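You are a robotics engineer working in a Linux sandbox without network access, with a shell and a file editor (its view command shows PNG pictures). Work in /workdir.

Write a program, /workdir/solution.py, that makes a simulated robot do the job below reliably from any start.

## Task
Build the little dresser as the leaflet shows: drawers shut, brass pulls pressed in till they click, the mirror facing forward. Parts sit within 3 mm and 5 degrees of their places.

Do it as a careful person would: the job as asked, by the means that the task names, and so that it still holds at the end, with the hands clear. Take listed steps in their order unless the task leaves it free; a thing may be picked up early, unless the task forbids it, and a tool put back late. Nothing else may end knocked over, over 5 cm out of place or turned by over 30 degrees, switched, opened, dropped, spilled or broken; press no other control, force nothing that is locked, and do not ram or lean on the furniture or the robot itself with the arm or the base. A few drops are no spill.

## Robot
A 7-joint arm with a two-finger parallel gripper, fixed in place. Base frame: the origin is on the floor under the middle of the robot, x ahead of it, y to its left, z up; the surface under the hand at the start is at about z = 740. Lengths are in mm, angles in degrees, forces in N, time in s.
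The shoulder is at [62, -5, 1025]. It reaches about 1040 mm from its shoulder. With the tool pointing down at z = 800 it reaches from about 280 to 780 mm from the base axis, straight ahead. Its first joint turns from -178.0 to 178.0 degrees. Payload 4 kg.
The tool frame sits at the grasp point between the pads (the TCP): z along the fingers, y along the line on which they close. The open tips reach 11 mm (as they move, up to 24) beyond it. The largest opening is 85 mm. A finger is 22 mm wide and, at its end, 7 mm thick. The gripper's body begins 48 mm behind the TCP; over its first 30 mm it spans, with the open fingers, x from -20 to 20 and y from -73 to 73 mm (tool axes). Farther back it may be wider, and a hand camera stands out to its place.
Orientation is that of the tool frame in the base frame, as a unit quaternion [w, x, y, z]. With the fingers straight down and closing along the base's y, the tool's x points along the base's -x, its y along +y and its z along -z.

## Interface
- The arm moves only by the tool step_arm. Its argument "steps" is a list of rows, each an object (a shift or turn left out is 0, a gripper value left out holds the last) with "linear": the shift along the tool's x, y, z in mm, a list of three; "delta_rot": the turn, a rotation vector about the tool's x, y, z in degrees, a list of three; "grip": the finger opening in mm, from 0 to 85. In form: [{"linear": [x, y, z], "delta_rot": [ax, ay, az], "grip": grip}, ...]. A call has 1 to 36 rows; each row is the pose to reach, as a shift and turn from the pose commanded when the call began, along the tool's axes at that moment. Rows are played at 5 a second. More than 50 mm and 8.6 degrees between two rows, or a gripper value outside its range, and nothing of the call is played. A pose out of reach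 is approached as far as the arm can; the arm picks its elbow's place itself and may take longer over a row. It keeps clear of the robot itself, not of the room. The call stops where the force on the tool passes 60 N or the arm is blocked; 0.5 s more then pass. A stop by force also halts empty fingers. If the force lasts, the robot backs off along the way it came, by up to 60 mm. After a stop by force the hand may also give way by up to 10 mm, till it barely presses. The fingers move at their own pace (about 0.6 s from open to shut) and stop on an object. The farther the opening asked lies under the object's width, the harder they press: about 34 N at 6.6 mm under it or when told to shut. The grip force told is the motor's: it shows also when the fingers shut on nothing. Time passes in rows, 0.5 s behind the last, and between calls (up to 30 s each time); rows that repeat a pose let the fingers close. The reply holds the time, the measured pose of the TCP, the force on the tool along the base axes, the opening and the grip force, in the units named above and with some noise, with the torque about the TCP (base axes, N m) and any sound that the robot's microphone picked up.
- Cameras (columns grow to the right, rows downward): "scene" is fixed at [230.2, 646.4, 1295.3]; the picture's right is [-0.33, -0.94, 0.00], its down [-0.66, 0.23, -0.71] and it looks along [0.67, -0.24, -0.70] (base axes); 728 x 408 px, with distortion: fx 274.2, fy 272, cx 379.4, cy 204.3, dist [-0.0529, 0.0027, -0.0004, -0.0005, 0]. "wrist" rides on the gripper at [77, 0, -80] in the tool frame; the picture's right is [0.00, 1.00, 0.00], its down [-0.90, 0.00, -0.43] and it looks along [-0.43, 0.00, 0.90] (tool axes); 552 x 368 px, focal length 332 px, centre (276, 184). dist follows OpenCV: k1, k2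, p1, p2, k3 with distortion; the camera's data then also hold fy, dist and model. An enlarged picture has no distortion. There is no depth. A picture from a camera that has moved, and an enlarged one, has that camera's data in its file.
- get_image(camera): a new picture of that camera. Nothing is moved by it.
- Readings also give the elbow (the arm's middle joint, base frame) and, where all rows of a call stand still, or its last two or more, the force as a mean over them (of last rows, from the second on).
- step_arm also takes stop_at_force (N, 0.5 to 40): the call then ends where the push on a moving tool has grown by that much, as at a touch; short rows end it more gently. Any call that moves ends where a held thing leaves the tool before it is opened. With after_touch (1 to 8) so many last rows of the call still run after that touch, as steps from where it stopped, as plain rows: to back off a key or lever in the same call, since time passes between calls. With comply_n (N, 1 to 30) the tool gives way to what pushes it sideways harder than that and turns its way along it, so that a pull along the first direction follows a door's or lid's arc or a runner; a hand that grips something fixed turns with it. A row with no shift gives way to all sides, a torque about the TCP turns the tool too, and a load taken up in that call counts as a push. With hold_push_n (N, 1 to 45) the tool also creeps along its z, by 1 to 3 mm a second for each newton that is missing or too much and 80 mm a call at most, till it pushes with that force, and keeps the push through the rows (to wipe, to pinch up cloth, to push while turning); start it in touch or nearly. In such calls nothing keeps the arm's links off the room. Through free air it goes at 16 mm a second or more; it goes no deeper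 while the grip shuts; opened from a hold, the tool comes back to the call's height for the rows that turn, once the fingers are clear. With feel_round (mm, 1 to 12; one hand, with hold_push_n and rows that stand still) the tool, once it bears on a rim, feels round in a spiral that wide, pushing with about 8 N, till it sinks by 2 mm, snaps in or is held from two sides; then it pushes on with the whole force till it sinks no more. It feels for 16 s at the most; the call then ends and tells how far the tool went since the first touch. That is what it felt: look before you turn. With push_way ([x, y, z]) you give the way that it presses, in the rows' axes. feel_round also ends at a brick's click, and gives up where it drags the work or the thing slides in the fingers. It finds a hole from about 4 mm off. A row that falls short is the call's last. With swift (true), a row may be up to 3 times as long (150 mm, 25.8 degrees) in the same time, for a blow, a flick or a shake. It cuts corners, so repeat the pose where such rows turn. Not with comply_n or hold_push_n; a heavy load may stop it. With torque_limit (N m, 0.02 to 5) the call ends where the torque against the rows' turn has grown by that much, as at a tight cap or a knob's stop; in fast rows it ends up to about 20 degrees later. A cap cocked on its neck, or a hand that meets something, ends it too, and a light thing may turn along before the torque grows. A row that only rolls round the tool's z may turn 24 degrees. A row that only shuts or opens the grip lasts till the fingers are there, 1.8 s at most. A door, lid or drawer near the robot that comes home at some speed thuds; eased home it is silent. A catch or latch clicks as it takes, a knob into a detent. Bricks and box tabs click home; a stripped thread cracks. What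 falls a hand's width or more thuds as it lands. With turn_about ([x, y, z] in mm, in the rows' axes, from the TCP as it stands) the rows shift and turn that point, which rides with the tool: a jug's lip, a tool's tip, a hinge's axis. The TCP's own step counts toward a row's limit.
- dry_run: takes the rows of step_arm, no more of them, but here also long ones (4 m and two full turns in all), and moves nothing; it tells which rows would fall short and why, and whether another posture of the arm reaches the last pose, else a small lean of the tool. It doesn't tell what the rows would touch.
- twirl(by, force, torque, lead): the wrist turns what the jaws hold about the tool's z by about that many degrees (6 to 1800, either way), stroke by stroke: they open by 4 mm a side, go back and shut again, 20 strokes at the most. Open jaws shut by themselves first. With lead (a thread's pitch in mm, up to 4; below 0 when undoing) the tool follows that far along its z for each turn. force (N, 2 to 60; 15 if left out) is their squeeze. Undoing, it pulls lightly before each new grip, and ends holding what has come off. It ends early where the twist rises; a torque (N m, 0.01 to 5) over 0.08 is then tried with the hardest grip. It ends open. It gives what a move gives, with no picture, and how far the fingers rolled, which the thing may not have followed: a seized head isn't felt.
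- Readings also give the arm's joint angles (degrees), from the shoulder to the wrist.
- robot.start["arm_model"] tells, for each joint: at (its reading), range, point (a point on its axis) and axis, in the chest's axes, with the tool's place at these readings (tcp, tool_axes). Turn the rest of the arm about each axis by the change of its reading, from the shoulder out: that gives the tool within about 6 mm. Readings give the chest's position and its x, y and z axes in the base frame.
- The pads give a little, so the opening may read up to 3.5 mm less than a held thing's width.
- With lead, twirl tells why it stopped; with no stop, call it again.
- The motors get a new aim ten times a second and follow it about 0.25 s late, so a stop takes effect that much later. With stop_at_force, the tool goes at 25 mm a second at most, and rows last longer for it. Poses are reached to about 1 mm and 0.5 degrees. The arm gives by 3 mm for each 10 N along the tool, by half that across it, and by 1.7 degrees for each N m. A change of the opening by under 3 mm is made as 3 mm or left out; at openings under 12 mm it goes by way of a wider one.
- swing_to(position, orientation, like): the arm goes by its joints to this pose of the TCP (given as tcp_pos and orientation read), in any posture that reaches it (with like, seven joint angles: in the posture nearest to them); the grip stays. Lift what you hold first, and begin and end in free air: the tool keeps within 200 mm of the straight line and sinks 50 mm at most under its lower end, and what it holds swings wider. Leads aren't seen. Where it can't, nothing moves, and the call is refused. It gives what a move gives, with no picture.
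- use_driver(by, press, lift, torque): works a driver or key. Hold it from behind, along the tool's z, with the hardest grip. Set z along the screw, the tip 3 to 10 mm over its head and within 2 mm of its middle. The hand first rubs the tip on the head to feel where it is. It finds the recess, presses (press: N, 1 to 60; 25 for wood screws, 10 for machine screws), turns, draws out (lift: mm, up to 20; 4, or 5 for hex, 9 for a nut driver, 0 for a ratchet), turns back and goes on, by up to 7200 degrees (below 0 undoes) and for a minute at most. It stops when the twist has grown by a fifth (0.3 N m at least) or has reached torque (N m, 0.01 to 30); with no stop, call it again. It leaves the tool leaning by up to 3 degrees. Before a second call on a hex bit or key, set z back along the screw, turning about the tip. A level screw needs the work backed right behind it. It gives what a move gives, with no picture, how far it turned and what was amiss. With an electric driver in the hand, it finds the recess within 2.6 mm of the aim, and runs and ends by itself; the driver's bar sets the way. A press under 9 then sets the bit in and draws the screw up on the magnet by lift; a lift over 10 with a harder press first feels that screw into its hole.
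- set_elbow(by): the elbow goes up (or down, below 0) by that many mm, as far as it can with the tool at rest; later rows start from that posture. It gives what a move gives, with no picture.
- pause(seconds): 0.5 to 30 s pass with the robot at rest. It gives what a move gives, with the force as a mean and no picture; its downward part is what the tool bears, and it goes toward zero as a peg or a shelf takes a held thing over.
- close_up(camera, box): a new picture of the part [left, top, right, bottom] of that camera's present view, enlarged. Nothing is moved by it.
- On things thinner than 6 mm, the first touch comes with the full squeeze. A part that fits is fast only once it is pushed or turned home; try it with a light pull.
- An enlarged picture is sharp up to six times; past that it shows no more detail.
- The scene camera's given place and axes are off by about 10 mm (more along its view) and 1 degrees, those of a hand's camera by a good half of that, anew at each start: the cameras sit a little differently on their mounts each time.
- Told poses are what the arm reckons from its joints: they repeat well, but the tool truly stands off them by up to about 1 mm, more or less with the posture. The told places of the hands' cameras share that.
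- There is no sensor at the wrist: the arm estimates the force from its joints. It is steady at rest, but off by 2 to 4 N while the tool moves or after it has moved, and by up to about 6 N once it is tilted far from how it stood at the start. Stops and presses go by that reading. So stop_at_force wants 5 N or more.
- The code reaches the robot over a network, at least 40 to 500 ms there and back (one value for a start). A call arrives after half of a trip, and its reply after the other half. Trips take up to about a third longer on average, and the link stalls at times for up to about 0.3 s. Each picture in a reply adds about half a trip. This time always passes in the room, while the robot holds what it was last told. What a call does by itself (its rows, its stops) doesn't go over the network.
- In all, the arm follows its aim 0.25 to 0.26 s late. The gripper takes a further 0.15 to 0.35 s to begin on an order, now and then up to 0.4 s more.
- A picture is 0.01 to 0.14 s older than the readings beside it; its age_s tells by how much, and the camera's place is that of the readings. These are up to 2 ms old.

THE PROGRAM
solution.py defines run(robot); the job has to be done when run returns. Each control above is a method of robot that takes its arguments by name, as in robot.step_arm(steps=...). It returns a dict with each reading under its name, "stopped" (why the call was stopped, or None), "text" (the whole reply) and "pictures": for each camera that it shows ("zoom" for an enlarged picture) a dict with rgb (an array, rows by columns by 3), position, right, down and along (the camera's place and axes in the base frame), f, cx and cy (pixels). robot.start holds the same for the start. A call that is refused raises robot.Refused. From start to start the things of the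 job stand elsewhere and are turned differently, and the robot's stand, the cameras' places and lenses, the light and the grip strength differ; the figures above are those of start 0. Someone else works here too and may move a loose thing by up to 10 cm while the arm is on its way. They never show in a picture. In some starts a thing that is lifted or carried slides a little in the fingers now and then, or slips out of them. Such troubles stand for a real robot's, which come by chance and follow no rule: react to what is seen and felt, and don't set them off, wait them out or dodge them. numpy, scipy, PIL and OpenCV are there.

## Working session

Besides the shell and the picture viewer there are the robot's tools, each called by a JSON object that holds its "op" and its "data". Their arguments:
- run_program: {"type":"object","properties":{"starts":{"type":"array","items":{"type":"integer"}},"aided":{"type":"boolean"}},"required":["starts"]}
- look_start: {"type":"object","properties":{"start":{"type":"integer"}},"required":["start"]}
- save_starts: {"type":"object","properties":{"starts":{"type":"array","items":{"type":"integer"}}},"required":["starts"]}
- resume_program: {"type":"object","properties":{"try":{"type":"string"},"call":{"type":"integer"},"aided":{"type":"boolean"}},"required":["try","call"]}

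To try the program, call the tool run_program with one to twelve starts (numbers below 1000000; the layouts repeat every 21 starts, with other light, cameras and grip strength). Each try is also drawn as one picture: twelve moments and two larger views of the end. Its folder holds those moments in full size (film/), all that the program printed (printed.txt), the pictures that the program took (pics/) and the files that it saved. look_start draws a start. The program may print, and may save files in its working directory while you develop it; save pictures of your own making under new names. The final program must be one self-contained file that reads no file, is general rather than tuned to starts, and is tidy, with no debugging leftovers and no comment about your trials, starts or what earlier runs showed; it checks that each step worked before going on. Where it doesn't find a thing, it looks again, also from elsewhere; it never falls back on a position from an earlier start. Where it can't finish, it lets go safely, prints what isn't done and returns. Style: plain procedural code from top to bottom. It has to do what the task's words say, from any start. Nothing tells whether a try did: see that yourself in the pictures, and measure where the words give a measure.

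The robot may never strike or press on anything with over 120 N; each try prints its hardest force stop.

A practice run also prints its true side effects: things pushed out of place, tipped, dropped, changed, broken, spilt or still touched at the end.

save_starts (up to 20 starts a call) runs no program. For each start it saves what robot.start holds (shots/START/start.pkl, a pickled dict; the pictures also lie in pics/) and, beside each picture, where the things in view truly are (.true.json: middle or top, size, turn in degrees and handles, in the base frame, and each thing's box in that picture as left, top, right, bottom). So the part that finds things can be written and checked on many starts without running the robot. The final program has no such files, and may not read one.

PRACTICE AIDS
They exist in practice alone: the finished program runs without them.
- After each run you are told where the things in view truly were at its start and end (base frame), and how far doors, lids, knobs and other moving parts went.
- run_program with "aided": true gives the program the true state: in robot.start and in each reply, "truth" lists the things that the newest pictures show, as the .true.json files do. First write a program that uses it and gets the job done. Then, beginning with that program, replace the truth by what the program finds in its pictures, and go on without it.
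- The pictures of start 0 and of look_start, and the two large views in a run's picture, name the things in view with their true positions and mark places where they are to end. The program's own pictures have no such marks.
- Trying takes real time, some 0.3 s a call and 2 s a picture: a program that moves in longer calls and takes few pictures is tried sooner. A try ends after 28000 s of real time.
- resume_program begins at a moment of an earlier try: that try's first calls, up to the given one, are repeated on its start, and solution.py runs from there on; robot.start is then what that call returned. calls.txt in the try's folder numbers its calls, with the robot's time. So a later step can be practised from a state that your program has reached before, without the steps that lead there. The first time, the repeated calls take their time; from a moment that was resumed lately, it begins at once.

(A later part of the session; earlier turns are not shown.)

```bash
cd /workdir && cat src/d_sight.py
```

```text
# ---------------------------------------------------------------- seeing

# Each colour as a line of points (log red/green, log green/blue), with the table's grey at zero.
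HUES = {GREY: [(-0.01, 0), (0.03, 0.04)], GREEN: [(-0.11, 0.06), (-0.45, 0.25)],
        RED: [(0.36, 0.1), (0.58, 0.3), (0.68, 0.6), (0.85, 1.4)],
        PALE: [(0.17, 0.26), (0.27, 0.42), (0.36, 0.4), (0.42, 0.6)],
        PURPLE: [(0.4, -0.15), (1.2, -0.3)], BRASS: [(0.17, 0.6), (0.3, 1.0), (0.45, 1.7)]}


def colour_table():
    """How likely each colour is, over a grid of hues in steps of 0.02 from -1."""
    grid = np.stack(np.meshgrid(*2 * [np.arange(150) * 0.02 - 1], indexing="ij"), 2)
    distance = []
    for line in HUES.values():
        points = np.concatenate([np.linspace(a, b, 20) for a, b in zip(line, line[1:])])
        distance.append(np.linalg.norm((grid[:, :, None] - points) * (1, 0.7), axis=3).min(2))
    likely = np.exp((np.min(distance, 0) - distance) / 0.025)
    likely /= likely.sum(0)
    return np.stack([*likely, np.full((150, 150), 0.5)], 2).astype(np.float32)


def colour_at(boxes, points):
    """The colour of the box that each point lies in, or -1."""
    inside = ((points[:, None] > boxes[:, 0:6:2]) & (points[:, None] < boxes[:, 1:6:2])).all(2)
    return np.where(inside.any(1), boxes[inside.argmax(1), 6], -1)


def box_edges(boxes):
    """Points on the outer edges and colour borders: places, ways, ways out, and edge numbers."""
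    found = [np.zeros((0, 9))]
    for box, axis, i, j in product(boxes, range(3), (0, 1), (0, 1)):
        u, v = (axis + 1) % 3, (axis + 2) % 3
        low, high = box[2 * axis] + 1, box[2 * axis + 1] - 1
        count = int((high - low) / 1.5)
        points = np.zeros((max(count, 0), 3))
        points[:, axis] = low + (np.arange(count) + 0.5) / max(count, 1) * (high - low)
        points[:, u], points[:, v] = box[2 * u + i], box[2 * v + j]
        corners = np.array([0.3 * (a * np.eye(3)[u] + b * np.eye(3)[v])
                            for a, b in product((-1, 1), repeat=2)])
        around = np.array([colour_at(boxes, points + corner) for corner in corners])
        filled = (around >= 0).sum(0)
        keep = (filled == 1) | ((filled < 4) & (around > box[6]).any(0))
        found.append(np.c_[points, np.tile(np.eye(3)[axis], (len(points), 1)),
                           (around < 0).T @ corners][keep])
    points, ways, outward = np.split(np.concatenate(found), 3, axis=1)
    numbers = np.unique(np.c_[points * (1 - ways), outward].round(1), axis=0, return_inverse=True)[1]
    return points, ways, outward, numbers.ravel()


def box_skin(boxes):
    """Points spread over the outer faces: places, normals as long as their areas, and colours."""
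    found = []
    for box, axis, end in product(boxes, range(3), (0, 1)):
        low, size = box[0:6:2], box[1:6:2] - box[0:6:2]
        area = size.prod() / size[axis]
        count = int(4 * np.sqrt(area)) + 1
        shares = np.insert((np.arange(1, count + 1)[:, None] * (0.7549, 0.5698)) % 1, axis, end, 1)
        points, normal = low + shares * size, (2 * end - 1) * np.eye(3)[axis]
        rows = np.c_[points, np.tile([*normal * area / count, box[6]], (count, 1))]
        found.append(rows[colour_at(boxes, points + 0.1 * normal) < 0])
    rows = np.concatenate(found)
    return rows[:, :3], rows[:, 3:6], rows[:, 6].astype(int)


COLOUR_TABLE = colour_table()
SKINS = {kind: box_skin(boxes) for kind, boxes in BOXES.items()}
# A pull is round: it has no edges to go by.
EDGES = {kind: box_edges(boxes[:0] if kind == "pull" else boxes) for kind, boxes in BOXES.items()}


def hues(rgb):
    logs = np.log(cv2.GaussianBlur(rgb.astype(np.float32), (0, 0), 0.7) + 6)
    return logs[..., :2] - logs[..., 1:]


def white_of(rgb):
    """The hue of the grey things in a picture."""
    all_hues = hues(rgb)[rgb.min(2) > 50]
    white = np.array([0, 0.05])
    for width in (0.12, 0.08, 0.05):
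        white = np.median(all_hues[np.abs(all_hues - white).max(1) < width], 0)
    return white


def project(view, points):
    """The pixels of points that are given in the camera's frame."""
    return view.centre + view.focus * points[..., :2] / np.maximum(points[..., 2:], 1)


def view_of(shot):
    """A picture with its camera, its colours and its gradients; the fingers are blanked out."""
    told = pose(shot["position"])
    told[:3, :3] = Rotation.from_matrix(np.c_[shot["right"], shot["down"], shot["along"]]).as_matrix()
    view = SimpleNamespace(told=told, tool=told @ inverse(MOUNT), focus=shot["f"], rgb=shot["rgb"],
                           centre=np.array([shot["cx"], shot["cy"]]) - 0.5)
    covered = np.zeros(view.rgb.shape[:2], np.uint8)
    for box in hand_boxes(state.reply["gripper_width"]):
        if box[4] > -60:
            corners = apply(inverse(MOUNT @ state.camera_error), list(product(*box[:6].reshape(3, 2))))
            cv2.fillConvexPoly(covered, cv2.convexHull(project(view, corners).astype(np.int32)), 1)
    view.free = cv2.dilate(covered, np.ones((7, 7), np.uint8)) == 0
    view.free[[0, 1, -2, -1]] = view.free[:, [0, 1, -2, -1]] = False
    cells = np.clip((hues(view.rgb) - state.white + 1.01) / 0.02, 0, 149).astype(int)
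    view.colours = COLOUR_TABLE[cells[..., 0], cells[..., 1]]
    view.colours[~view.free] = 0.4
    smooth = cv2.GaussianBlur(view.rgb.astype(np.float32), (0, 0), 0.6)
    level = cv2.GaussianBlur(smooth.mean(2), (0, 0), 6)[..., None] + 25
    view.slopes = [cv2.Scharr(smooth, -1, *order) / 32 / level * view.free[..., None]
                   for order in ((1, 0), (0, 1))]
    return view


def look(box=None):
    """A view from the hand camera, or an enlarged part of it."""
    if box is None:
        view = view_of(state.robot.get_image(camera="wrist")["pictures"]["wrist"])
    else:
        view = view_of(state.robot.close_up(camera="wrist", box=box)["pictures"]["zoom"])
    state.aim = view.tool
    if state.held:
        state.poses[state.held] = view.tool @ state.grasp
    return view


def camera_of(view):
    return view.told @ state.camera_error


def pixels_of(view, points):
    return project(view, apply(inverse(camera_of(view)), points))


def rays_of(view, pixels):
    """The points that these pixels show at a depth of 1."""
    flat = (np.reshape(pixels, (-1, 2)) - view.centre) / view.focus
    return apply(camera_of(view), np.c_[flat, np.ones(len(flat))])


def pixel_index(view, pixels):
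    """Row and column of the nearest pixels; those outside fall on the blanked border."""
    spots = np.clip(np.rint(pixels), 0, np.array(view.free.shape[::-1]) - 1).astype(int)
    return spots[..., 1], spots[..., 0]


def cast(eye, points, things):
    """Where rays from the eye through the points first hit (1 is at the point), and what colour."""
    rays = points - eye
    first = np.where(rays[:, 2] < 0, (state.table - 2 - eye[2]) / np.minimum(rays[:, 2], -1e-6), 1e6)
    colour = np.full(len(rays), GREY)
    for name, frame in things.items():
        boxes = boxes_of(name)
        start, ways = apply(inverse(frame), eye), rays @ frame[:3, :3] + 1e-9
        low, high = ((boxes[:, i:6:2] - start) / ways[:, None] for i in (0, 1))
        enter, leave = np.minimum(low, high).max(2), np.maximum(low, high).min(2)
        enter[(enter >= leave) | (enter < 0)] = np.inf
        nearer = enter.min(1) < first
        first[nearer], colour[nearer] = enter.min(1)[nearer], boxes[enter.argmin(1), 6][nearer]
    return first, colour


def things_near(point, distance=260):
    return {name: frame for name, frame in state.poses.items()
            if np.linalg.norm(frame[:2, 3] - point[:2]) < distance or name == state.held}


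def edge_lines(name, things, view, reach):
    """Short search lines across those edges of one of the things that should show in a view.

    Along each line, `evidence` tells how well an edge between the expected colours shows.
    """
    points, ways, outward, numbers = EDGES[kind_of(name)]
    camera, frame = camera_of(view), things[name]
    seen = apply(inverse(camera) @ frame, points)
    pixels = project(view, seen)
    along = project(view, apply(inverse(camera) @ frame, points + ways)) - pixels
    length = np.linalg.norm(along, axis=1) + 1e-9
    spaced = np.diff(np.floor(np.cumsum(np.minimum(length * 1.5 / 5, 1))), prepend=0) > 0
    keep = np.nonzero(spaced & view.free[pixel_index(view, pixels)] & (seen[:, 2] > 30))[0]
    keep = keep[cast(camera[:3, 3], apply(frame, (points + outward)[keep]), things)[0] > 0.999]
    if len(keep) < 4:
        return None
    seen, pixels, along = seen[keep], pixels[keep], along[keep] / length[keep, None]
    edge = numbers[keep] + 1000 * list(things).index(name)
    normal = along[:, ::-1] * (-1, 1)

    probes = pixels + np.array([-3.5, -1.2, 1.2, 3.5])[:, None, None] * normal
    beyond_a, a, b, beyond_b = cast(camera[:3, 3], rays_of(view, probes), things)[1].reshape(4, -1)
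    stride = 0.5 if reach <= 8 else 1.0
    steps = np.arange(-int(reach), int(reach) + 0.1, stride)
    spots = (pixels[:, None] + steps[:, None] * normal[:, None]).astype(np.float32)
    gx, gy = (sum(cv2.remap(slope, (spots + by * along[:, None]).astype(np.float32), None,
                            cv2.INTER_LINEAR) for by in (-1.5, 0, 1.5)) / 3 for slope in view.slopes)
    across = np.linalg.norm(gx * normal[:, None, :1] + gy * normal[:, None, 1:], axis=2)
    strength = across ** 3 / ((gx ** 2 + gy ** 2).sum(2) + 1e-6)
    before, after = (pixel_index(view, spots + by * normal[:, None]) for by in (-2, 2))
    a0, a1, b0, b1 = (view.colours[(*at, colour[:, None])] for colour in (a, b) for at in (before, after))
    border = np.maximum(a0 * (1 - a1) * (a != GREY)[:, None], b1 * (1 - b0) * (b != GREY)[:, None])
    agreement = np.where((a == b)[:, None], 0.5 * np.maximum(a0, a1), border)
    evidence = strength / (strength + 0.05) * (0.15 + 0.85 * agreement)
    keep = (a != b) | ((a == beyond_a) & (b == beyond_b))
    return SimpleNamespace(view=view, steps=steps, **{key: value[keep] for key, value in dict(
        seen=seen, pixels=pixels, normal=normal, edge=edge,
        strength=strength, evidence=evidence, border=a != b).items()})


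def sensitivity(lines, pivot):
    """How many pixels each edge point moves along its line per mm and per degree at the pivot."""
    x, y, z = lines.seen.T
    nx, ny = lines.normal.T
    to_pivot = inverse(pivot) @ camera_of(lines.view)
    way = (np.c_[nx, ny, -(nx * x + ny * y) / z] * (lines.view.focus / z)[:, None]) @ to_pivot[:3, :3].T
    return np.c_[way, np.radians(np.cross(apply(to_pivot, lines.seen), way))]


def nearest_edges(lines, width):
    """For each line the offset of the likeliest edge, and how much it counts."""
    left, middle, right = lines.strength[:, :-2], lines.strength[:, 1:-1], lines.strength[:, 2:]
    worth = lines.evidence[:, 1:-1] * ((middle >= left) & (middle > right))
    best = np.arange(len(worth)), (worth / (1 + (lines.steps[1:-1] / width) ** 2)).argmax(1)
    fine = 0.5 * (left - right)[best] / np.minimum((left - 2 * middle + right)[best], -1e-9)
    return lines.steps[1:-1][best[1]] + np.clip(fine, -1, 1) * np.diff(lines.steps)[0], worth[best]


def with_riders(name, frame):
    """A thing's pose, with those of the parts that are in it or on it."""
    return {name: frame, **{part: frame @ place for part, place in state.riders.get(name, {}).items()}}


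def note(name, frame):
    """Notes where a thing is; what rides on it goes along."""
    state.poses.update(with_riders(name, frame))
    for stand, riders in state.riders.items():
        if name in riders:
            riders[name] = inverse(state.poses[stand]) @ frame


def fit(name, frame, views, spread, pivot=None):
    """Fits a thing's edges to the views, from a guess that may be off by `spread` at the pivot.

    Gives the pose, the share of the expected edges that were found there, and the matches.
    """
    pivot = frame if pivot is None else pivot
    spread = np.array(spread, float)
    error = np.zeros(6)

    def lines_now(scale):
        group = with_riders(name, moved(pivot, error) @ inverse(pivot) @ frame)
        things = {**things_near(frame[:3, 3]), **group}
        doubt = 2.5 * scale * (spread[:3].max() + 1.5 * spread[3:].max())
        found = [edge_lines(part, things, view, np.clip(doubt * view.focus / np.linalg.norm(
            middle_of(part, place) - view.told[:3, 3]), 5, 60))
            for part, place in group.items() for view in views]
        return [(lines, sensitivity(lines, moved(pivot, error))) for lines in found
                if lines and len(lines.seen)]

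    for scale in (1, 0.6, 0.3, 0.12):
        trials = state.random.normal(size=(1200, 6)) * spread * scale
        trials[:300] *= 0.3
        score = -0.5 * (((error + trials) / spread) ** 2).sum(1)
        for lines, slope in lines_now(scale):
            moves = slope @ trials.T
            width = np.maximum(0.3 * moves.std(1), 0.8)[:, None, None]
            fade = 1 + ((lines.steps[:, None] - lines.steps) / width) ** 2
            cells = np.rint((moves - lines.steps[0]) / np.diff(lines.steps)[0]).astype(int)
            score += 2 * np.take_along_axis((lines.evidence[:, None] / fade).max(2),
                                            np.clip(cells, 0, len(lines.steps) - 1), 1).sum(0)
        error += trials[np.argsort(-score)[:4]].mean(0)

    for width in (2.5, 1.5, 1.2):
        matches = [(lines, slope, *nearest_edges(lines, width)) for lines, slope in lines_now(0)]
        if not matches:
            return frame, 0, []
        slope, gap, worth = (np.concatenate(column) for column in list(zip(*matches))[1:])
        scale = np.concatenate([m[0].view.focus / m[0].seen[:, 2] for m in matches])
        noise = np.hypot(0.5, 0.25 * scale)
        # Each edge may be off as a whole, by its rounding or its lighting.
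        edge = np.unique(np.concatenate([m[0].edge for m in matches]), return_inverse=True)[1]
        terms = np.c_[slope, np.eye(edge.max() + 1)[edge] * np.hypot(0.2, 0.2 * scale)[:, None]]
        firmness = np.r_[spread ** -2, np.ones(edge.max() + 1)]
        step = np.zeros(6)
        for _ in range(5):
            weight = 4 * worth / (1 + ((gap - slope @ step) / (width * noise)) ** 2) ** 2
            step = np.linalg.solve(terms.T * weight @ terms + np.diag(firmness), terms.T @ (weight * gap)
                                   - firmness * np.pad(error, (0, edge.max() + 1)))[:6]
        error += step
    border = np.concatenate([m[0].border for m in matches])
    hit = (np.abs(gap - slope @ step) < 2.2 * noise) & (worth > np.where(border, 0.15, 0.08))
    counts = np.where(border, 1, 0.3)
    return moved(pivot, error) @ inverse(pivot) @ frame, counts @ hit / (counts.sum() + 2), matches


def colour_match(name, frame, view, moves=np.zeros((1, 3)), rays=300):
    """How well a view shows the colours of a thing at this pose, for each of some small shifts."""
    things = with_riders(name, frame)
    targets = []
    for part, place in things.items():
        boxes = boxes_of(part)
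        picks = boxes[state.random.integers(len(boxes), size=rays // len(things))]
        targets.append(apply(place, state.random.uniform(picks[:, 0:6:2] - 8, picks[:, 1:6:2] + 8)))
    targets = np.concatenate(targets)
    colour = cast(camera_of(view)[:3, 3], targets, things)[1]
    middle = middle_of(name, frame)
    pixels = pixels_of(view, targets) + (pixels_of(view, middle + moves) - pixels_of(view, middle))[:, None]
    weight = (colour != GLASS) / np.maximum(np.bincount(colour)[colour], rays / 12)
    return view.colours[(*pixel_index(view, pixels), colour)] @ weight / max(weight.sum(), 2)


def best_view(point, views):
    """The view that shows the surroundings of a point most freely."""
    ring = point + 70 * np.array(list(product((-1, -0.4, 0.4, 1), (-1, -0.4, 0.4, 1), (0,))))
    return max(views, key=lambda view: view.free[pixel_index(view, pixels_of(view, ring))].mean()
               - np.linalg.norm(view.told[:3, 3] - point) / 3000)


def search(name, views, around, radius):
    """A few poses on the table, best first, at which the views show the colours of a thing."""
    rest = RESTING.get(kind_of(name), np.eye(4))
    middle = middle_of(name, rest)
    group = with_riders(name, rest)
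    own = np.setdiff1d(np.concatenate([boxes_of(part)[:, 6] for part in group]), (GREY, GLASS))
    others = obstacles(without=[*group, "table", "leaflet"])
    square = np.array(list(product(np.linspace(-1, 1, 9), np.linspace(-1, 1, 9), (0,))))
    found = []
    for x, y in product(np.arange(-radius, radius + 1, 50), repeat=2):
        spot = np.array([around[0] + x, around[1] + y, state.table + middle[2]])
        if (not 180 < np.linalg.norm((spot - state.shoulder)[:2]) < 950
                or clearance(shift(*spot), np.array([[-1, 1, -1, 1, -99, 1]]), others) < 0):
            continue
        view = best_view(spot, views)
        at = pixel_index(view, pixels_of(view, spot + max(35, middle[2]) * square))
        if (view.colours[at][:, own.astype(int)].sum(1) * view.free[at]).mean() > 0.08:
            for yaw in range(0, 360, 10):
                frame = shift(*spot) @ turn(z=yaw) @ shift(*-middle) @ rest
                scores = colour_match(name, frame, view, 24 * square)
                found.append((scores.max(), shift(*24 * square[scores.argmax()]) @ frame))
    distinct = []
    for score, frame in sorted(found, key=lambda entry: -entry[0]):
        if score < 0.55 or len(distinct) == 4:
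            break
        if (all(d > 40 or a > 35 for d, a in (apart(frame, other) for other in distinct))
                and clearance(frame, boxes_of(name), others) > -12):
            distinct.append(frame)
    return distinct


def face_right_way(name, view):
    """Turns the noted top or pull holder half round if its holes or pins show on the other side."""
    def fitness(frame):
        if name == "top":
            holes = pixels_of(view, apply(frame, list(product((-72, -68, 68, 72), (35, 39), (20,)))))
            return -view.rgb[pixel_index(view, holes)][view.free[pixel_index(view, holes)], 0].mean()
        heads = apply(frame, list(product((-46, -34, -6, 6, 34, 46), (-10, -7), (16,))))
        return view.colours[pixel_index(view, pixels_of(view, heads))][:, BRASS].mean()

    if name in ("top", "pull holder"):
        note(name, max(state.poses[name], state.poses[name] @ turn(z=180), key=fitness))


def find(name, views, around, radius):
    """Looks for a thing on the table and notes its pose; tells whether it was found."""
    best_merit, best = 0.9 if name == "leaflet" else 1.25, None
    for frame in search(name, views, around, radius):
        view = best_view(middle_of(name, frame), views)
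        for spread in ((6, 6, 2, 0.4, 0.4, 4), (2, 2, 2, 0.4, 0.4, 1.5)):
            frame, share, _ = fit(name, frame, [view], spread)
        merit = share + colour_match(name, frame, view, rays=2000)[0]
        if merit > best_merit:
            best_merit, best = merit, (frame, view)
    if best:
        note(name, best[0])
        face_right_way(name, best[1])
    return best is not None


def pad_middle(view):
    """How far beside the TCP the pads' middle shows, by the lines where rubber and metal meet."""
    opening = state.reply["gripper_width"]
    lines = []
    for side in (-1, 1):
        y, z = np.meshgrid(side * (opening / 2 + np.arange(-1, 4.5, 0.1)),
                           tips(opening) - np.arange(10, 30))
        pixels = pixels_of(view, apply(view.tool, np.stack([np.full(y.shape, 11), y, z], 2)))
        light = cv2.remap(view.rgb.mean(2), pixels.astype(np.float32), None, cv2.INTER_CUBIC).mean(0)
        lines.append(np.average(y[0], weights=np.maximum(np.gradient(light), 1e-3) ** 3))
    return np.mean(lines)


def solve_camera(sightings, plinth):
    """The camera's error on its mount and the plinth's pose that suit the fits of all views."""
    def misses(x):
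        found = []
        for frame, (lines, _, gap, worth) in sightings:
            to_camera = inverse(moved(lines.view.told, x[:6])) @ moved(plinth, x[6:])
            seen = apply(to_camera @ inverse(frame) @ camera_of(lines.view), lines.seen)
            miss = ((project(lines.view, seen) - lines.pixels) * lines.normal).sum(1) - gap
            found.append(miss * np.sqrt(worth))
        return found

    spread = np.array([3, 3, 3, 0.3, 0.3, 0.3, 20, 20, 0.5, 0.03, 0.03, 5])
    x = least_squares(lambda x: np.concatenate([*misses(x), x / spread]), np.zeros(12),
                      loss="soft_l1", f_scale=0.7).x
    return moved(np.eye(4), x[:6]), moved(plinth, x[6:]), max(np.median(np.abs(m)) for m in misses(x))


def upright(frame):
    return shift(*frame[:3, 3]) @ turn(z=bearing(frame[:3, 0]))


def resting(name, frame):
    """The nearest pose in which the thing rests on the table."""
    return (shift(z=state.table - frame[2, 3]) @ upright(frame)
            @ RESTING.get(kind_of(name), np.eye(4)))
```

```bash
cd /workdir && cat src/dd_loose.py; ls runs | tail -12; cat dev/tr.sh dev/t_drop.py dev/t_end.py
```

```text
# ---------------------------------------------------------------- seeing a part in any pose

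QUARTER_TURNS = np.array([turn(*by) for by in Rotation.create_group("O").as_rotvec(degrees=True)])
RIMS = np.array([(radius * np.cos(angle), y, radius * np.sin(angle))
                 for radius, y in ((6.5, -14), (7.55, -13.55), (8, -12.5), (8, -1.5), (7.55, -0.45), (6.5, 0),
                                   (2.7, 7), (1.8, 8))
                 for angle in np.arange(40) * np.pi / 20])


def near(points, spot):
    """Whether these points lie within the ground that is searched round a spot."""
    return np.linalg.norm((points - spot)[..., :2], axis=-1) < 200


def spread_out(image, radii):
    """Lets the peaks of an image fade out over these radii."""
    return np.max([cv2.dilate(image, cv2.getStructuringElement(cv2.MORPH_ELLIPSE, (2 * r + 1,) * 2))
                   * np.float32(1 - i / len(radii)) for i, r in enumerate(radii)], 0)


def backdrop(name, view):
    """By pixel, how far off the known things apart from this one are, and their colours near it."""
    things = {other: frame for other, frame in state.poses.items() if other != name}
    height, width = view.free.shape
    grid = np.stack(np.meshgrid(np.arange(1.5, width, 4), np.arange(1.5, height, 4)), 2)
    depth, colour = (cv2.resize(np.float32(found).reshape(grid.shape[:2]), (width, height),
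                                interpolation=cv2.INTER_NEAREST)
                     for found in cast(camera_of(view)[:3, 3], rays_of(view, grid), things))
    return depth, cv2.dilate(np.float32(colour[..., None] == np.arange(GLASS)), np.ones((7, 7)))


def patches(name, view):
    """The patches in a part's colours that no other known thing accounts for.

    Each has its pixels, and the place and area that it has if it lies on the known things.
    """
    depth, expected = backdrop(name, view)
    colours = view.colours[..., :GLASS] * (1 - expected) * view.free[..., None]
    own = colours[..., np.setdiff1d(SKINS[kind_of(name)][2], GLASS)].sum(2)
    core = cv2.morphologyEx(np.uint8(own > 0.5), cv2.MORPH_OPEN, np.ones((3, 3)))
    # At its rim a patch blends with the ground and looks pale.
    count, labels = cv2.connectedComponents(cv2.dilate(core, np.ones((5, 5))) & (own + colours[..., PALE] > 0.5))
    eye = camera_of(view)[:3, 3]
    found = []
    for label in range(1, count):
        at = np.nonzero(labels == label)
        pixels, distance = np.column_stack(at[::-1]), np.median(depth[at]) - 8
        found.append(SimpleNamespace(pixels=pixels, area=len(pixels) * (distance / view.focus) ** 2,
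                                     place=eye + distance * (rays_of(view, pixels.mean(0))[0] - eye)))
    return [patch for patch in found if 0.1 < patch.area / bulk_of(name) < 2.5]


def clues(name, view):
    """What a view shows that the known things, apart from this one, do not account for.

    `colours` tells by pixel and colour how much a surface there would explain, `edges` does so
    by pixel and direction, coarsely and finely, and `depth` tells how far off the known things are.
    """
    things = {other: frame for other, frame in state.poses.items() if other != name}
    depth, expected = backdrop(name, view)
    colours = view.colours - (view.colours[..., :GLASS] * expected).max(2, keepdims=True)
    colours[..., GLASS] = 0
    colours[~view.free] = 0

    explained = np.zeros(view.free.shape, np.uint8)
    for lines in filter(None, (edge_lines(other, things, view, 5) for other in things)):
        explained[pixel_index(view, lines.pixels)] = 1
    explained = cv2.dilate(explained, np.ones((6, 6), np.uint8))[..., None]
    gx, gy = view.slopes
    across = np.stack([np.linalg.norm(gy * np.cos(angle) - gx * np.sin(angle), axis=2)
                       for angle in np.float32(np.arange(8) * np.pi / 8)], 2)
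    strength = across ** 5 / ((gx ** 2 + gy ** 2).sum(2, keepdims=True) ** 2 + 1e-9)
    evidence = strength / (strength + 0.06)
    colours -= 1.5 * explained * evidence.max(2, keepdims=True)
    evidence *= 1 - np.float32(0.7) * explained
    edges = [(spread_out(evidence, radii) - 0.2) * view.free[..., None]
             for radii in ((1, 3, 5, 8), (0, 1, 2))]
    return SimpleNamespace(view=view, colours=colours, edges=edges,
                           depth=cv2.dilate(depth, np.ones((5, 5))))


def likeness(name, frames, all_clues, fine=True, most=600):
    """How well a part at each of these poses would account for the clues; goes by `most` points."""
    (points, normals, colours), (corners, ways, outward, _) = (
        [column[::len(column) // most + 1] for column in table[kind_of(name)]]
        for table in (SKINS, EDGES))
    skin_step, edge_step = (len(table[kind_of(name)][0]) // most + 1 for table in (SKINS, EDGES))
    scores = []
    for batch in np.array_split(frames, len(frames) * most // 100000 + 1):
        score = 0
        for clue in all_clues:
            local = np.float32(inverse(camera_of(clue.view)) @ batch)
            axes, origin = local[:, :3, :3].transpose(0, 2, 1), local[:, None, :3, 3]
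            eye = -origin @ local[:, :3, :3]

            seen = np.float32(points) @ axes + origin
            at = pixel_index(clue.view, project(clue.view, seen))
            area = np.maximum(eye[:, 0] @ normals.T - (points * normals).sum(1), 0)
            area *= (seen[..., 2] < clue.depth[at] + 8) / np.maximum(seen[..., 2], 20) ** 3
            score += 0.1 * skin_step * clue.view.focus ** 2 * (area * clue.colours[(*at, colours)]).sum(1)

            seen = np.float32(corners) @ axes + origin
            pixels = project(clue.view, seen)
            at = pixel_index(clue.view, pixels)
            dx, dy = np.moveaxis(project(clue.view, seen + np.float32(ways) @ axes) - pixels, 2, 0)
            shown = ((eye - corners) * outward > 0).any(2) & (seen[..., 2] < clue.depth[at] + 8)
            direction = np.rint(np.arctan2(dy, dx) * 8 / np.pi).astype(int) % 8
            score += 1.5 * edge_step * (np.hypot(dx, dy) * shown * clue.edges[fine][(*at, direction)]).sum(1)
        scores.append(score)
    return np.concatenate(scores)


def jitter(frames, pivot, spread, count):
    """For each pose, itself and others that are shifted and turned at random at a point of the part."""
    steps = state.random.normal(size=(len(frames) * count, 6)) * spread
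    steps *= state.random.uniform(0.2, 1.3, (len(steps), 1))
    steps[::count] = 0
    moves = np.tile(np.eye(4), (len(steps), 1, 1))
    moves[:, :3, :3] = Rotation.from_rotvec(steps[:, 3:], degrees=True).as_matrix()
    moves[:, :3, 3] = steps[:, :3]
    return np.repeat(frames, count, 0) @ pivot @ moves @ inverse(pivot)


def climb(name, frames, all_clues, pivot, spread, rounds, **detail):
    """Improves each of the poses by random steps that get smaller; gives them best first."""
    frames = np.reshape(frames, (-1, 4, 4))
    for scale in np.geomspace(1, 0.2, rounds):
        trials = jitter(frames, pivot, scale * np.array(spread), 30)
        scores = likeness(name, trials, all_clues, **detail).reshape(-1, 30)
        frames = trials[scores.argmax(1) + 30 * np.arange(len(frames))]
    return frames[np.argsort(-scores.max(1))]


def proof(name, frame, view):
    """How well the edges of a part show at this pose; a short edge counts nearly like a long one."""
    lines = edge_lines(name, {**things_near(frame[:3, 3]), name: frame}, view, 5)
    if not lines or not len(lines.seen):
        return 0
    gap, worth = nearest_edges(lines, 1.5)
    noise = np.hypot(0.65, 0.33 * view.focus / lines.seen[:, 2])
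    found = np.minimum(worth / np.where(lines.border, 0.35, 0.15), 1) * np.exp(-0.5 * (gap / noise) ** 2)
    _, edge, counts = np.unique(lines.edge, return_inverse=True, return_counts=True)
    return np.sum(np.where(lines.border, found - 0.55, found / 2 - 0.2) / np.sqrt(counts[edge]))


def fit_pull(name, starts, views, spread):
    """Fits the outline of a pull to the brass patch nearest to it in each view, from some guesses.

    Gives the pose, and by how many mm the outlines still differ.
    """
    ways = about("z", np.arange(32) * np.pi / 16)[:, :2, 0]
    middle = middle_of(name, starts[0])
    screens = {other: frame for other, frame in things_near(middle).items() if other != name}
    outlines = []
    for view in views:
        scale = view.focus / np.linalg.norm(middle - view.told[:3, 3])
        gap, pixels = min(((np.linalg.norm(patch.pixels - pixels_of(view, middle), axis=1).min() / scale,
                            patch.pixels) for patch in patches(name, view)),
                          key=lambda entry: entry[0], default=(np.inf, None))
        if gap < 15:
            outlines.append((view, scale, (pixels @ ways.T).max(0) + 0.4))
    if not outlines:
        return starts[0], np.inf

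    def pose_for(x, start):
        pivot = upright(start @ shift(*middle_of(name)))
        return moved(pivot, x * spread) @ inverse(pivot) @ start

    def misses(x, start, shown):
        rims = apply(pose_for(x, start), RIMS)
        return np.concatenate([((pixels_of(view, rims[seen]) @ ways.T).max(0) - reach) / scale
                               for (view, scale, reach), seen in zip(outlines, shown)] + [0.15 * x])

    def fitted(start, hiding):
        rims = apply(shift(z=0.7) @ start, RIMS)
        hits = [cast(camera_of(view)[:3, 3], rims, screens)[0] for view, _, _ in outlines]
        result = least_squares(misses, np.zeros(6), loss="soft_l1", f_scale=0.2, ftol=1e-4,
                               args=(start, [hit >= (min(hit.max(), 1) if hiding else 0) for hit in hits]))
        return pose_for(result.x, start), np.abs(result.fun[:-6]).mean()

    best = sorted((fitted(start, False) for start in starts), key=lambda entry: entry[1])
    return min((fitted(frame, True) for frame, _ in best[:4]), key=lambda entry: entry[1])


def settled(name, frame):
    """A pull's pose, made exact if it about lies flat or stands on its face on a known surface."""
    head = apply(frame, (0, -7, 0))
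    things = {other: place for other, place in things_near(head).items() if other != name}
    ground = max(head[2] - cast(head, head[None] - (0, 0, 1), things)[0][0], state.table)
    for tilt, height in ((0, 8), (90, 7)):
        exact = pose((*head[:2], ground + height), (0, 0, bearing(frame[:3, 1]) - 90)) @ turn(x=tilt)
        if abs(exact[:3, 1] @ frame[:3, 1]) > 0.96 and abs(head[2] - ground - height) < 2.5:
            return exact @ shift(y=7)
    return frame


def locate_pull(name, views, spot):
    """The pose near a spot in which the views best show a pull, and how convincing that is."""
    found = [(view, [patch for patch in patches(name, view) if near(patch.place, spot)]) for view in views]
    if not any(some for _, some in found):
        return None, 0
    spots = np.concatenate([patch.place + np.outer(np.linspace(0, 0.5, 80), view.told[:3, 3] - patch.place)
                            for view, some in found for patch in some])
    votes = -0.002 * spots[:, 2]
    for view, some in found:
        scale = view.focus / np.linalg.norm(spots - view.told[:3, 3], axis=1)
        votes += np.max([min(patch.area / 250, 1) / (1 + np.sum(
            (pixels_of(view, spots) - patch.pixels.mean(0)) ** 2, 1) / (5 * scale) ** 2)
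            for patch in some] + [0 * votes], 0)
    starts = [pose(spots[votes.argmax()], (0, 0, yaw)) @ turn(x=tilt) @ shift(y=5)
              for tilt, step in ((0, 45), (45, 90), (90, 360)) for yaw in range(0, 360, step)]
    frame, miss = fit_pull(name, starts, views, (3, 3, 3, 25, 0, 25))
    return settled(name, frame), 1 - miss


def guesses(name, clue, count):
    """Random poses in which a fallen part could lie where a view shows its colours."""
    size = np.ptp(corners_of(name), axis=0)
    own = np.maximum(clue.colours[..., np.unique(SKINS[kind_of(name)][2])].max(2), 0)
    weight = cv2.GaussianBlur(own, (0, 0), np.median(size) / 10 + 1).ravel().astype(float) ** 2 + 1e-4
    spots = state.random.choice(len(weight), count, p=weight / weight.sum())
    eye = camera_of(clue.view)[:3, 3]
    rays = rays_of(clue.view, np.column_stack(np.unravel_index(spots, own.shape)[::-1])) - eye
    ground = np.maximum(eye[2] + rays[:, 2] * clue.depth.ravel()[spots], state.table)

    chance = np.abs(QUARTER_TURNS[:, 2, :3]) @ (1 / size)
    faces = QUARTER_TURNS[state.random.choice(24, count, p=chance / chance.sum()), :3, :3]
    tilts = state.random.normal(size=(count, 3)) * state.random.choice((0, 10, 25), (count, 1))
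    frames = np.tile(np.eye(4), (count, 1, 1))
    frames[:, :3, :3] = (about("z", state.random.uniform(0, 2 * np.pi, count))
                         @ Rotation.from_rotvec(tilts, degrees=True).as_matrix() @ faces)
    height = ground + np.abs(frames[:, 2, :3]) @ size / 2 + state.random.choice((0, 0, 20), count)
    frames[:, :3, 3] = eye + rays * ((height - eye[2]) / np.minimum(rays[:, 2], -0.1))[:, None]
    return frames @ shift(*-middle_of(name))


def coverage(name, frame, clue):
    """The area that a part at this pose would fill in a view, and the share of it that shows so."""
    view = clue.view
    pixels = pixels_of(view, corners_of(name, frame))
    grid = np.stack(np.meshgrid(*np.linspace(pixels.min(0), pixels.max(0), 80).T), 2).reshape(-1, 2)
    at = pixel_index(view, grid)
    depth, colour = cast(camera_of(view)[:3, 3], rays_of(view, grid), {name: frame})
    shown = (colour != GREY) & (colour != GLASS) & (depth < clue.depth[at] + 8) & view.free[at]
    area = np.ptp(pixels, axis=0).prod() * np.sum((depth[shown] / view.focus) ** 2) / len(grid)
    return area, clue.colours[(*at, colour)][shown].sum() / max(shown.sum(), 1)


def locate(name, views, spot, guess=None):
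    """The pose near a spot in which the views best show a part, and how convincing that is."""
    if kind_of(name) == "pull":
        return locate_pull(name, views, spot)
    all_clues = [clues(name, view) for view in views]
    pivot = shift(*middle_of(name))
    extent = np.ptp(corners_of(name), axis=0)
    size = np.linalg.norm(extent)
    others = obstacles(without=[name, "table"])

    def best_of(frames, count, **detail):
        scores = likeness(name, frames, all_clues, **detail)
        return frames[np.lexsort((-scores, ~near((frames @ pivot)[:, :3, 3], spot)))[:count]]

    def spread(share):
        return share * np.repeat((size, 90), 3)

    def fitted(frame):
        frame = fit(name, frame, views, (3, 3, 3, 1.5, 1.5, 1.5), frame @ pivot)[0]
        sunk = max(-clearance(frame, boxes_of(name), others)[0],
                   state.table - apply(frame, SKINS[kind_of(name)][0])[:, 2].min())
        merit = np.mean([proof(name, frame, clue.view) + 2 * np.prod(coverage(name, frame, clue)) / size
                         for clue in all_clues])
        return frame, merit - 0.5 * max(sunk - 2.5, 0)

    frames = np.concatenate([best_of(guesses(name, clue, 5000), 15, fine=False, most=100)
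                             for clue in all_clues])
    if guess is not None:
        frames = np.concatenate([frames, guess[None]])
    frames = climb(name, frames, all_clues, pivot, spread(0.1), 12, fine=False, most=150)
    # A part looks much the same when it is turned over.
    overturns = pivot @ QUARTER_TURNS @ inverse(pivot)
    frames = best_of((frames[:6:2, None] @ overturns).reshape(-1, 4, 4), 30, fine=False)
    frames = climb(name, frames, all_clues, pivot, spread(0.05), 10, fine=False, most=250)
    frames = climb(name, frames[:12], all_clues, pivot, spread(0.02), 10)
    found = [fitted(frame) for frame in frames[:6]]
    alike = np.abs(np.abs(QUARTER_TURNS[:, :3, :3]) @ extent - extent).max(1) < 0.1 * size
    found += [fitted(frame) for frame in max(found, key=lambda entry: entry[1])[0] @ overturns[alike]]
    frame = max(found, key=lambda entry: entry[1])[0]
    areas, shares = np.transpose([coverage(name, frame, clue) for clue in all_clues])
    edges = fit(name, frame, views, np.full(6, 0.3))[1]
    return frame, max(areas @ shares / (areas.sum() + size), edges - 0.25)


024_start116
026_start117
026_start118
026_start119
027_start114
027_start115
027_start116
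027_start120
027_start121
027_start122
027_start123
027_start124
#!/bin/bash
# tr.sh run_start from-pattern [lines]
sed -n "/$2/,\$p" runs/$1/trace.txt | grep -vE "^!#[0-9]+ [a-z_]+ (swing_to|pause)" | head -${3:-60} | cut -c1-150
exec(open('/workdir/dev/lib.py').read())
def drop_cases(kinds,layouts=range(20)):
    for s in layouts:
        try: L=pickle.load(open(f'/workdir/dev/drops/{s}.pkl','rb'))
        except FileNotFoundError: continue
        for i,(s,name,part,snap) in enumerate(L):
            if any(k in part for k in kinds):
                vars(state).update(snap)
                if 'pull' in part:
                    note(part,tidied(part,settled(part,state.poses[part])))
                    if state.poses[part][2,2]>.9999: state.stances[part]=np.eye(4)
                if 'post' in part and abs(state.poses[part][2,2])<.05:
                    F=state.poses[part]; F=max((F@turn(z=a) for a in range(-45,46)),key=lambda G:np.abs(G[2,:2]).max())
                    F=shift(z=740-corners_of(part,F)[:,2].min())@F
                    if state.poses[part][2,3]<752 and clearance(F,boxes_of(part),obstacles(without=[part]))[0]>-.3: note(part,F)
                yield s,i,name,part
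def lie(part):
    F=state.poses[part]; up=F[2,:3]; a=np.abs(up).argmax()
    near=[n for n,f in state.poses.items() if n!=part and clearance(F,boxes_of(part),solids(f,boxes_of(n)))[0]<1.5]
    return f"{'+-'[int(up[a]<0)]}{'xyz'[a]}{np.degrees(np.arccos(min(abs(up[a]),1))):.0f} h{middle_of(part,F)[2]-740:.0f} r{np.linalg.norm((middle_of(part,F)-state.shoulder)[:2]):.0f} {','.join(n[:2]+n[-1] for n in near)}"
def chain(name,part):
    out=[]; worst=0
    for k in range(6):
        who,p=plan(name)
        if p.merit<HOPELESS: return out+[f'NONE{p.merit:.0f}'],False
        if not p.rest or p.rest.stand=='plinth': return out+[f"{p.merit:.0f}{'D'*bool(p.rest)}"],True
        out.append(f"[{'' if who==part else who}{p.merit:.0f} w{p.hold.width:.0f}{'' if p.rest.upright else '*'}]")
        rest_at(who,p.rest,p.rest.frame)
    return out,False
if __name__=='__main__':
    good=n=0
    for s,i,name,part in drop_cases(sys.argv[1].split(','),eval(sys.argv[2])):
        l=lie(part); t=time.time(); out,ok=chain(name,part); good+=ok; n+=1
        if not ok or len(sys.argv)>3: print(s,i,part,l,'|',*out,f'{time.time()-t:.0f}s',flush=True)
    print('good',good,'of',n)
exec(open('/workdir/dev/lib.py').read())
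# offsets of the parts from their places (plinth frame), from the truth in the last views, and my own estimates
def truth_offsets(f):
    v=pickle.load(open(f,'rb')); T=v['shot'].get('truth') or []; P=v['after']['poses']['plinth']
    pl=[t for t in T if t['name']=='dresser plinth']
    if not pl: return {}
    pl=pl[0]; yaw=bearing(P[:3,0]); F=shift(*pl['centre'][:2],762)@turn(z=yaw)
    out={}
    for n in STEPS:
        t=true_of(T,n,F@PLACES[n])
        if t:
            d=(t['centre']-middle_of(n,F@PLACES[n]))@F[:3,:3]
            if np.linalg.norm(d)<12: out[n]=d
    return out
if __name__=='__main__':
  for run in sys.argv[1:]:
    print(run)
    fs=sorted(glob.glob(f'{run}/v_*check.pkl'))
    for f in fs[6:]:
        o=truth_offsets(f); print('  ',f.split('/')[-1][7:13],*(f'{n[:2]}{n[-1]}{np.round(o[n][:2],1)}' for n in ('right side','left side','top','post 1','post 2','mirror') if n in o))
```

```bash
cd /workdir && export OMP_NUM_THREADS=1; python3 dev/t_end.py runs/027_start116 runs/027_start122 runs/027_start123 2>&1 | cut -c1-170; ls runs/027_start120 | grep -E "^c_" | tail -8; dev/tr.sh 027_start120 "== mirror" 70
```

```text
runs/027_start116
   top_ch rie[-0.8  0. ] lee[-0.3 -0.5] top[0. 0.]
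   pull1_ rie[-0.8 -0.4] lee[-0.3 -0.1] top[0. 0.]
   pull2_ rie[-0.8 -0.3] lee[-0.3 -0.2] top[0.3 1. ]
   pull3_ rie[-0.8 -0.2] lee[-0.3 -0.2] top[0.3 1. ]
   post1_ rie[-0.8  0.2] lee[-0.3 -0.6] top[0.3 1. ] po1[0.2 0.1]
   post2_ rie[-0.8  0.3] lee[-0.3 -0.7] top[0.3 1. ] po1[0.1 0. ] po2[0.1 1.4]
   mirror rie[-0.8  0.1] lee[-0.3 -0.5] top[0.3 1. ] po1[0.2 0.2] po2[0.2 1.2] mir[-0.4  0.4]
runs/027_start122
   top_ch rie[ 0.8 -0.3] lee[ 0.8 -0.6] top[0.9 0.4]
   pull1_ rie[ 0.8 -1.9] lee[0.5 1.8] top[0.9 0.3]
   pull2_ rie[ 0.8 -0.5] lee[0.5 0.5] top[0.9 0.4]
   pull3_ rie[0.8 0. ] lee[ 0.4 -0.1] top[0.9 0.4]
   post1_ rie[ 0.8 -0.4] lee[0.5 0.4] top[0.9 0.4] po1[0.9 0.7]
   post2_ rie[ 0.8 -0.5] lee[0.5 0.5] top[0.9 0.4] po1[0.9 0.8] po2[0.2 0.6]
   mirror rie[ 0.8 -0.3] lee[0.4 0.2] top[0.9 0.4] po1[0.8 0.6] po2[0.1 0.7] mir[1.4 1.1]
runs/027_start123
   top_ch rie[-0.4  0.2] lee[ 0.2 -0.1] top[-0.2  1. ]
   pull1_ rie[-0.4 -0.1] lee[0.2 0.2] top[-0.1  1. ]
   pull2_ rie[-0.4 -0.1] lee[0.2 0.2] top[-0.1  1. ]
   pull3_ rie[-0.4 -0.3] lee[0.2 0.3] top[-0.1  1. ]
   post1_ rie[-0.4  0.3] lee[ 0.1 -0.3] top[-0.2  1. ] po1[0.2 1.7]
   post2_ rie[-0.4  0.3] lee[ 0.1 -0.2] top[-0.2  1. ] po1[0.2 1.8] po2[-0.   1.2]
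   mirror rie[-0.4  0.4] lee[ 0.1 -0.4] top[-0.2  1. ] po1[0.3 0.7] po2[0.9 1.4] mir[0.  1.5]
c_0363_advance.pkl
c_0381_advance.pkl
c_0412_advance.pkl
c_0437_advance.pkl
c_0462_advance.pkl
c_0476_call.pkl
c_0667_call.pkl
c_0861_call.pkl
== mirror from call 462, real 1757 s
-- plan #462 mirror -3 w8 tool [-18.   0. 100.   0. 165.   0.]  0s
 #463 take g60 at [188.3, 376.0, 1063.1] F [ 0  1 -1] w 60.1  
 v467 rack refine 0.95/552 -0.1 -0.3 0.5 0.0 0.0 0.0 e -0.3 0.3 0.5 -0.2
 v468 mirror _stock 0.93/433 0.7 -0.2 -0.0 -0.1 0.1 -0.1 e 0.2 0.5 0.4 -0.3
 #469 take g30 at [95.2, 735.6, 918.5] F [0 0 0] w 29.9  
 #470 take [-0.7 -0.5 54.6] at [107.0, 745.7, 866.0] F [-1  0  1] w 29.9  
 #471 take [-0.  0. 20.] at [110.6, 749.0, 846.3] F [0 0 1] w 29.9  
 #472 take g0 at [110.5, 749.1, 846.5] F [0 0 1] w 7.9  
 #473 take [ -8.8   0.  -32.8] at [110.2, 748.4, 880.9] F [ 0  1 -1] w 7.9  
-- inject (0, 60)
!#475 put_in g85 at [244.7, 591.6, 1039.6] F [ 0  1 -1] w 85.3  {'heard': 'thud'}
 #476 put_in g0 at [244.6, 591.6, 1039.3] F [ 0  1 -1] w 0.0  
## At the mirror: the mirror slipped out of the fingers.
-- recover #476 lost ['mirror'] held None
 #477 withdraw g30 at [244.6, 591.6, 1039.3] F [ 0  1 -1] w 29.9  
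 v490 rack refine 0.99/981 -0.3 0.4 -0.3 -0.0 0.1 0.1 e -0.6 0.7 -0.3 -0.1
-- locate #490 mirror views 3 at [ 78. 819. 800.] up [-0.2   0.01 -0.98] share 0.58 e 1.4 0.6 0.8 0.1 tilt 169 5s
-- locate #495 mirror views 1 at [ 78. 821. 797.] up [-0.19  0.01 -0.98] share 0.60 e 2.9 1.4 3.3 0.2 tilt 169 1s
   refused swing_to it found no way there; nothing moved
 #513 views_from [ -17.4 -118.9   -6.6] at [96.4, 419.9, 1166.1] F [ 2  0 -1] w 29.9  
-- locate #536 mirror views 1 at [ 83. 831. 799.] up [ 0.1   0.23 -0.97] share 0.62 e 5.7 11.1 5.5 4.6 tilt 169 1s
-- locate #539 mirror views 1 at [ 86. 836. 796.] up [ 0.13  0.34 -0.93] share 0.68 e 6.8 15.3 12.2 5.9 tilt 169 1s
-- locate #543 mirror views 1 at [1065.   89.  831.] up [ 0.14 -0.36  0.92] share 0.07 e 116.7 -1141.9 -435.3 -80.8 tilt 169 1s
-- locate #547 mirror views 1 at [1056.   81.  856.] up [ 0.01 -0.31  0.95] share 0.02 e 162.7 -1169.3 -328.7 -83.6 tilt 169 1s
-- locate #559 mirror views 3 at [ 723. -239.  725.] up [-0.19 -0.98 -0.1 ] share -0.17 e -1163.3 264.2 341.9 7.1 tilt 169 4s
-- locate #607 mirror views 1 at [ 88. 821. 815.] up [ 0.93 -0.28  0.24] share 0.65 e 8.9 -13.5 7.0 50.4 tilt 169 1s
-- locate #610 mirror views 1 at [ 82. 830. 818.] up [ 0.92 -0.32 -0.21] share 0.63 e 10.7 -15.7 -8.2 -51.3 tilt 169 1s
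-- locate #614 mirror views 1 at [1060.   83.  831.] up [-0.21 -0.36  0.91] share 0.03 e 261.0 -1144.1 -358.5 -88.7 tilt 169 1s
-- locate #618 mirror views 1 at [1125.  106.  782.] up [ 0.05 -0.33  0.94] share -0.05 e 215.2 -1168.5 -439.6 -83.1 tilt 169 1s
-- locate #621 mirror views 1 at [1125.  109.  796.] up [ 0.05 -0.29 -0.96] share -0.11 e -257.3 -1186.4 355.1 -84.8 tilt 169 1s
-- locate #633 mirror views 3 at [ 738. -152.  816.] up [0.03 0.05 1.  ] share -0.05 e 210.3 1153.7 -48.1 -84.5 tilt 169 5s
-- locate #647 mirror views 3 at [848. -53. 801.] up [-0.02 -0.07 -1.  ] share 0.04 e -54.6 1158.9 -83.0 -84.8 tilt 169 5s
-- locate #656 mirror views 2 at [ 789. -144.  858.] up [ 0.87 -0.47  0.15] share 0.25 e -528.7 -1070.9 89.3 -14.3 tilt 169 3s
## At the mirror: the mirror is not to be found.
-- recover #667 lost ['mirror'] held None
!#668 withdraw g30 at [670.4, -120.8, 1035.0] F [1 1 4] w 29.9  
 v684 rack refine 0.98/982 -0.0 0.0 -0.0 -0.0 0.1 0.0 e -0.6 0.7 -0.0 -0.1
-- locate #684 mirror views 3 at [ 78. 820. 800.] up [-0.19  0.01 -0.98] share 0.55 e 1.5 0.7 0.7 0.2 tilt 169 5s
-- locate #689 mirror views 1 at [ 78. 822. 796.] up [-0.18  0.01 -0.98] share 0.60 e 3.8 1.9 3.9 0.4 tilt 169 2s
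   refused swing_to it found no way there; nothing moved
 #707 views_from [ -17.6 -119.    -6.4] at [96.3, 419.5, 1166.3] F [2 0 0] w 29.9  
-- locate #730 mirror views 1 at [ 91. 805. 841.] up [-0.36  0.24 -0.9 ] share 0.56 e -31.4 10.9 -28.3 -2.9 tilt 169 1s
-- locate #733 mirror views 1 at [ 81. 823. 827.] up [-0.36  0.29 -0.88] share 0.39 e -7.5 13.2 -22.3 -3.6 tilt 169 1s
-- locate #737 mirror views 1 at [1047.   60.  812.] up [-0.28 -0.36  0.89] share 0.07 e 266.9 -1142.9 -368.6 89.7 tilt 169 1s
-- locate #740 mirror views 1 at [1083.   79.  835.] up [ 0.32  0.34 -0.88] share -0.00 e 42.7 1173.2 423.1 -76.9 tilt 169 1s
-- locate #744 mirror views 1 at [1084.   83.  861.] up [-0.61  0.29  0.74] share -0.00 e 38.8 1197.1 -349.3 -70.8 tilt 169 1s
-- locate #756 mirror views 3 at [ 781. -248.  782.] up [ 0.09 -0.19  0.98] share -0.06 e -240.4 -1231.1 -238.0 -84.8 tilt 169 4s
-- locate #764 mirror views 2 at [935. -72. 801.] up [-0.84 -0.37 -0.41] share -0.02 e 418.8 -1149.2 174.6 -46.9 tilt 169 3s
-- locate #767 mirror views 1 at [933. -71. 810.] up [ 0.44 -0.34 -0.83] share -0.09 e -169.7 -1162.4 377.6 85.9 tilt 169 1s
-- locate #816 mirror views 1 at [ 91. 808. 835.] up [0.2  0.26 0.95] share 0.75 e 22.3 11.3 28.3 -0.1 tilt 169 1s
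-- locate #819 mirror views 1 at [ 77. 819. 802.] up [-0.19  0.02 -0.98] share 0.59 e 0.9 0.2 -0.7 0.1 tilt 169 1s
-- locate #823 mirror views 1 at [1054.   78.  830.] up [-0.92 -0.36 -0.16] share 0.06 e 377.9 -1141.7 235.4 -19.8 tilt 169 1s
-- locate #827 mirror views 1 at [1048.   62.  831.] up [-0.12 -0.31  0.94] share 0.02 e 193.7 -1168.0 -333.4 -86.2 tilt 169 1s
-- locate #839 mirror views 3 at [ 738. -152.  817.] up [-0.01  0.04 -1.  ] share -0.06 e -213.7 1153.1 38.3 -84.3 tilt 169 4s
-- locate #853 mirror views 3 at [881. -23. 801.] up [ 0.   -0.06  1.  ] share 0.02 e 29.4 1159.4 74.6 -83.9 tilt 169 4s
-- locate #858 mirror views 1 at [988.  35. 833.] up [-0.78 -0.46 -0.42] share 0.39 e 419.1 -1077.5 325.1 -43.3 tilt 169 1s
## At the mirror: the mirror is not to be found.
-- recover #861 lost ['mirror'] held None
 #862 withdraw g30 at [866.7, 30.1, 1010.3] F [-1 -1  3] w 29.9  
 v877 rack refine 0.98/990 0.2 -0.1 0.4 -0.0 0.0 -0.0 e -0.4 0.6 0.4 -0.2
-- locate #877 mirror views 3 at [ 78. 819. 800.] up [-0.2   0.01 -0.98] share 0.55 e 1.4 0.7 0.6 0.1 tilt 169 5s
-- locate #882 mirror views 1 at [ 78. 819. 799.] up [-0.2   0.01 -0.98] share 0.58 e 1.6 0.7 1.4 0.1 tilt 169 1s
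   refused swing_to it found no way there; nothing moved
 #900 views_from [ -19.2 -119.7   -8.6] at [96.7, 420.3, 1165.8] F [0 0 0] w 29.9  
-- locate #923 mirror views 1 at [ 87. 823. 813.] up [-0.04 -0.26 -0.96] share 0.65 e 1.4 -12.7 -8.9 3.6 tilt 169 1s
-- locate #926 mirror views 1 at [ 87. 832. 802.] up [-0.11 -0.32 -0.94] share 0.56 e -3.7 -15.6 5.1 5.9 tilt 169 1s
-- locate #930 mirror views 1 at [1077.   83.  796.] up [-0.14 -0.37  0.92] share 0.05 e 253.3 -1139.6 -420.1 -87.2 tilt 169 1s
-- locate #934 mirror views 1 at [1056.   69.  831.] up [ 0.23 -0.31 -0.92] share 0.03 e -240.0 -1170.7 299.6 -88.3 tilt 169 1s
-- locate #937 mirror views 1 at [1067.   73.  819.] up [ 0.35 -0.3  -0.89] share 0.05 e -288.5 -1174.8 264.9 89.3 tilt 169 1s
```

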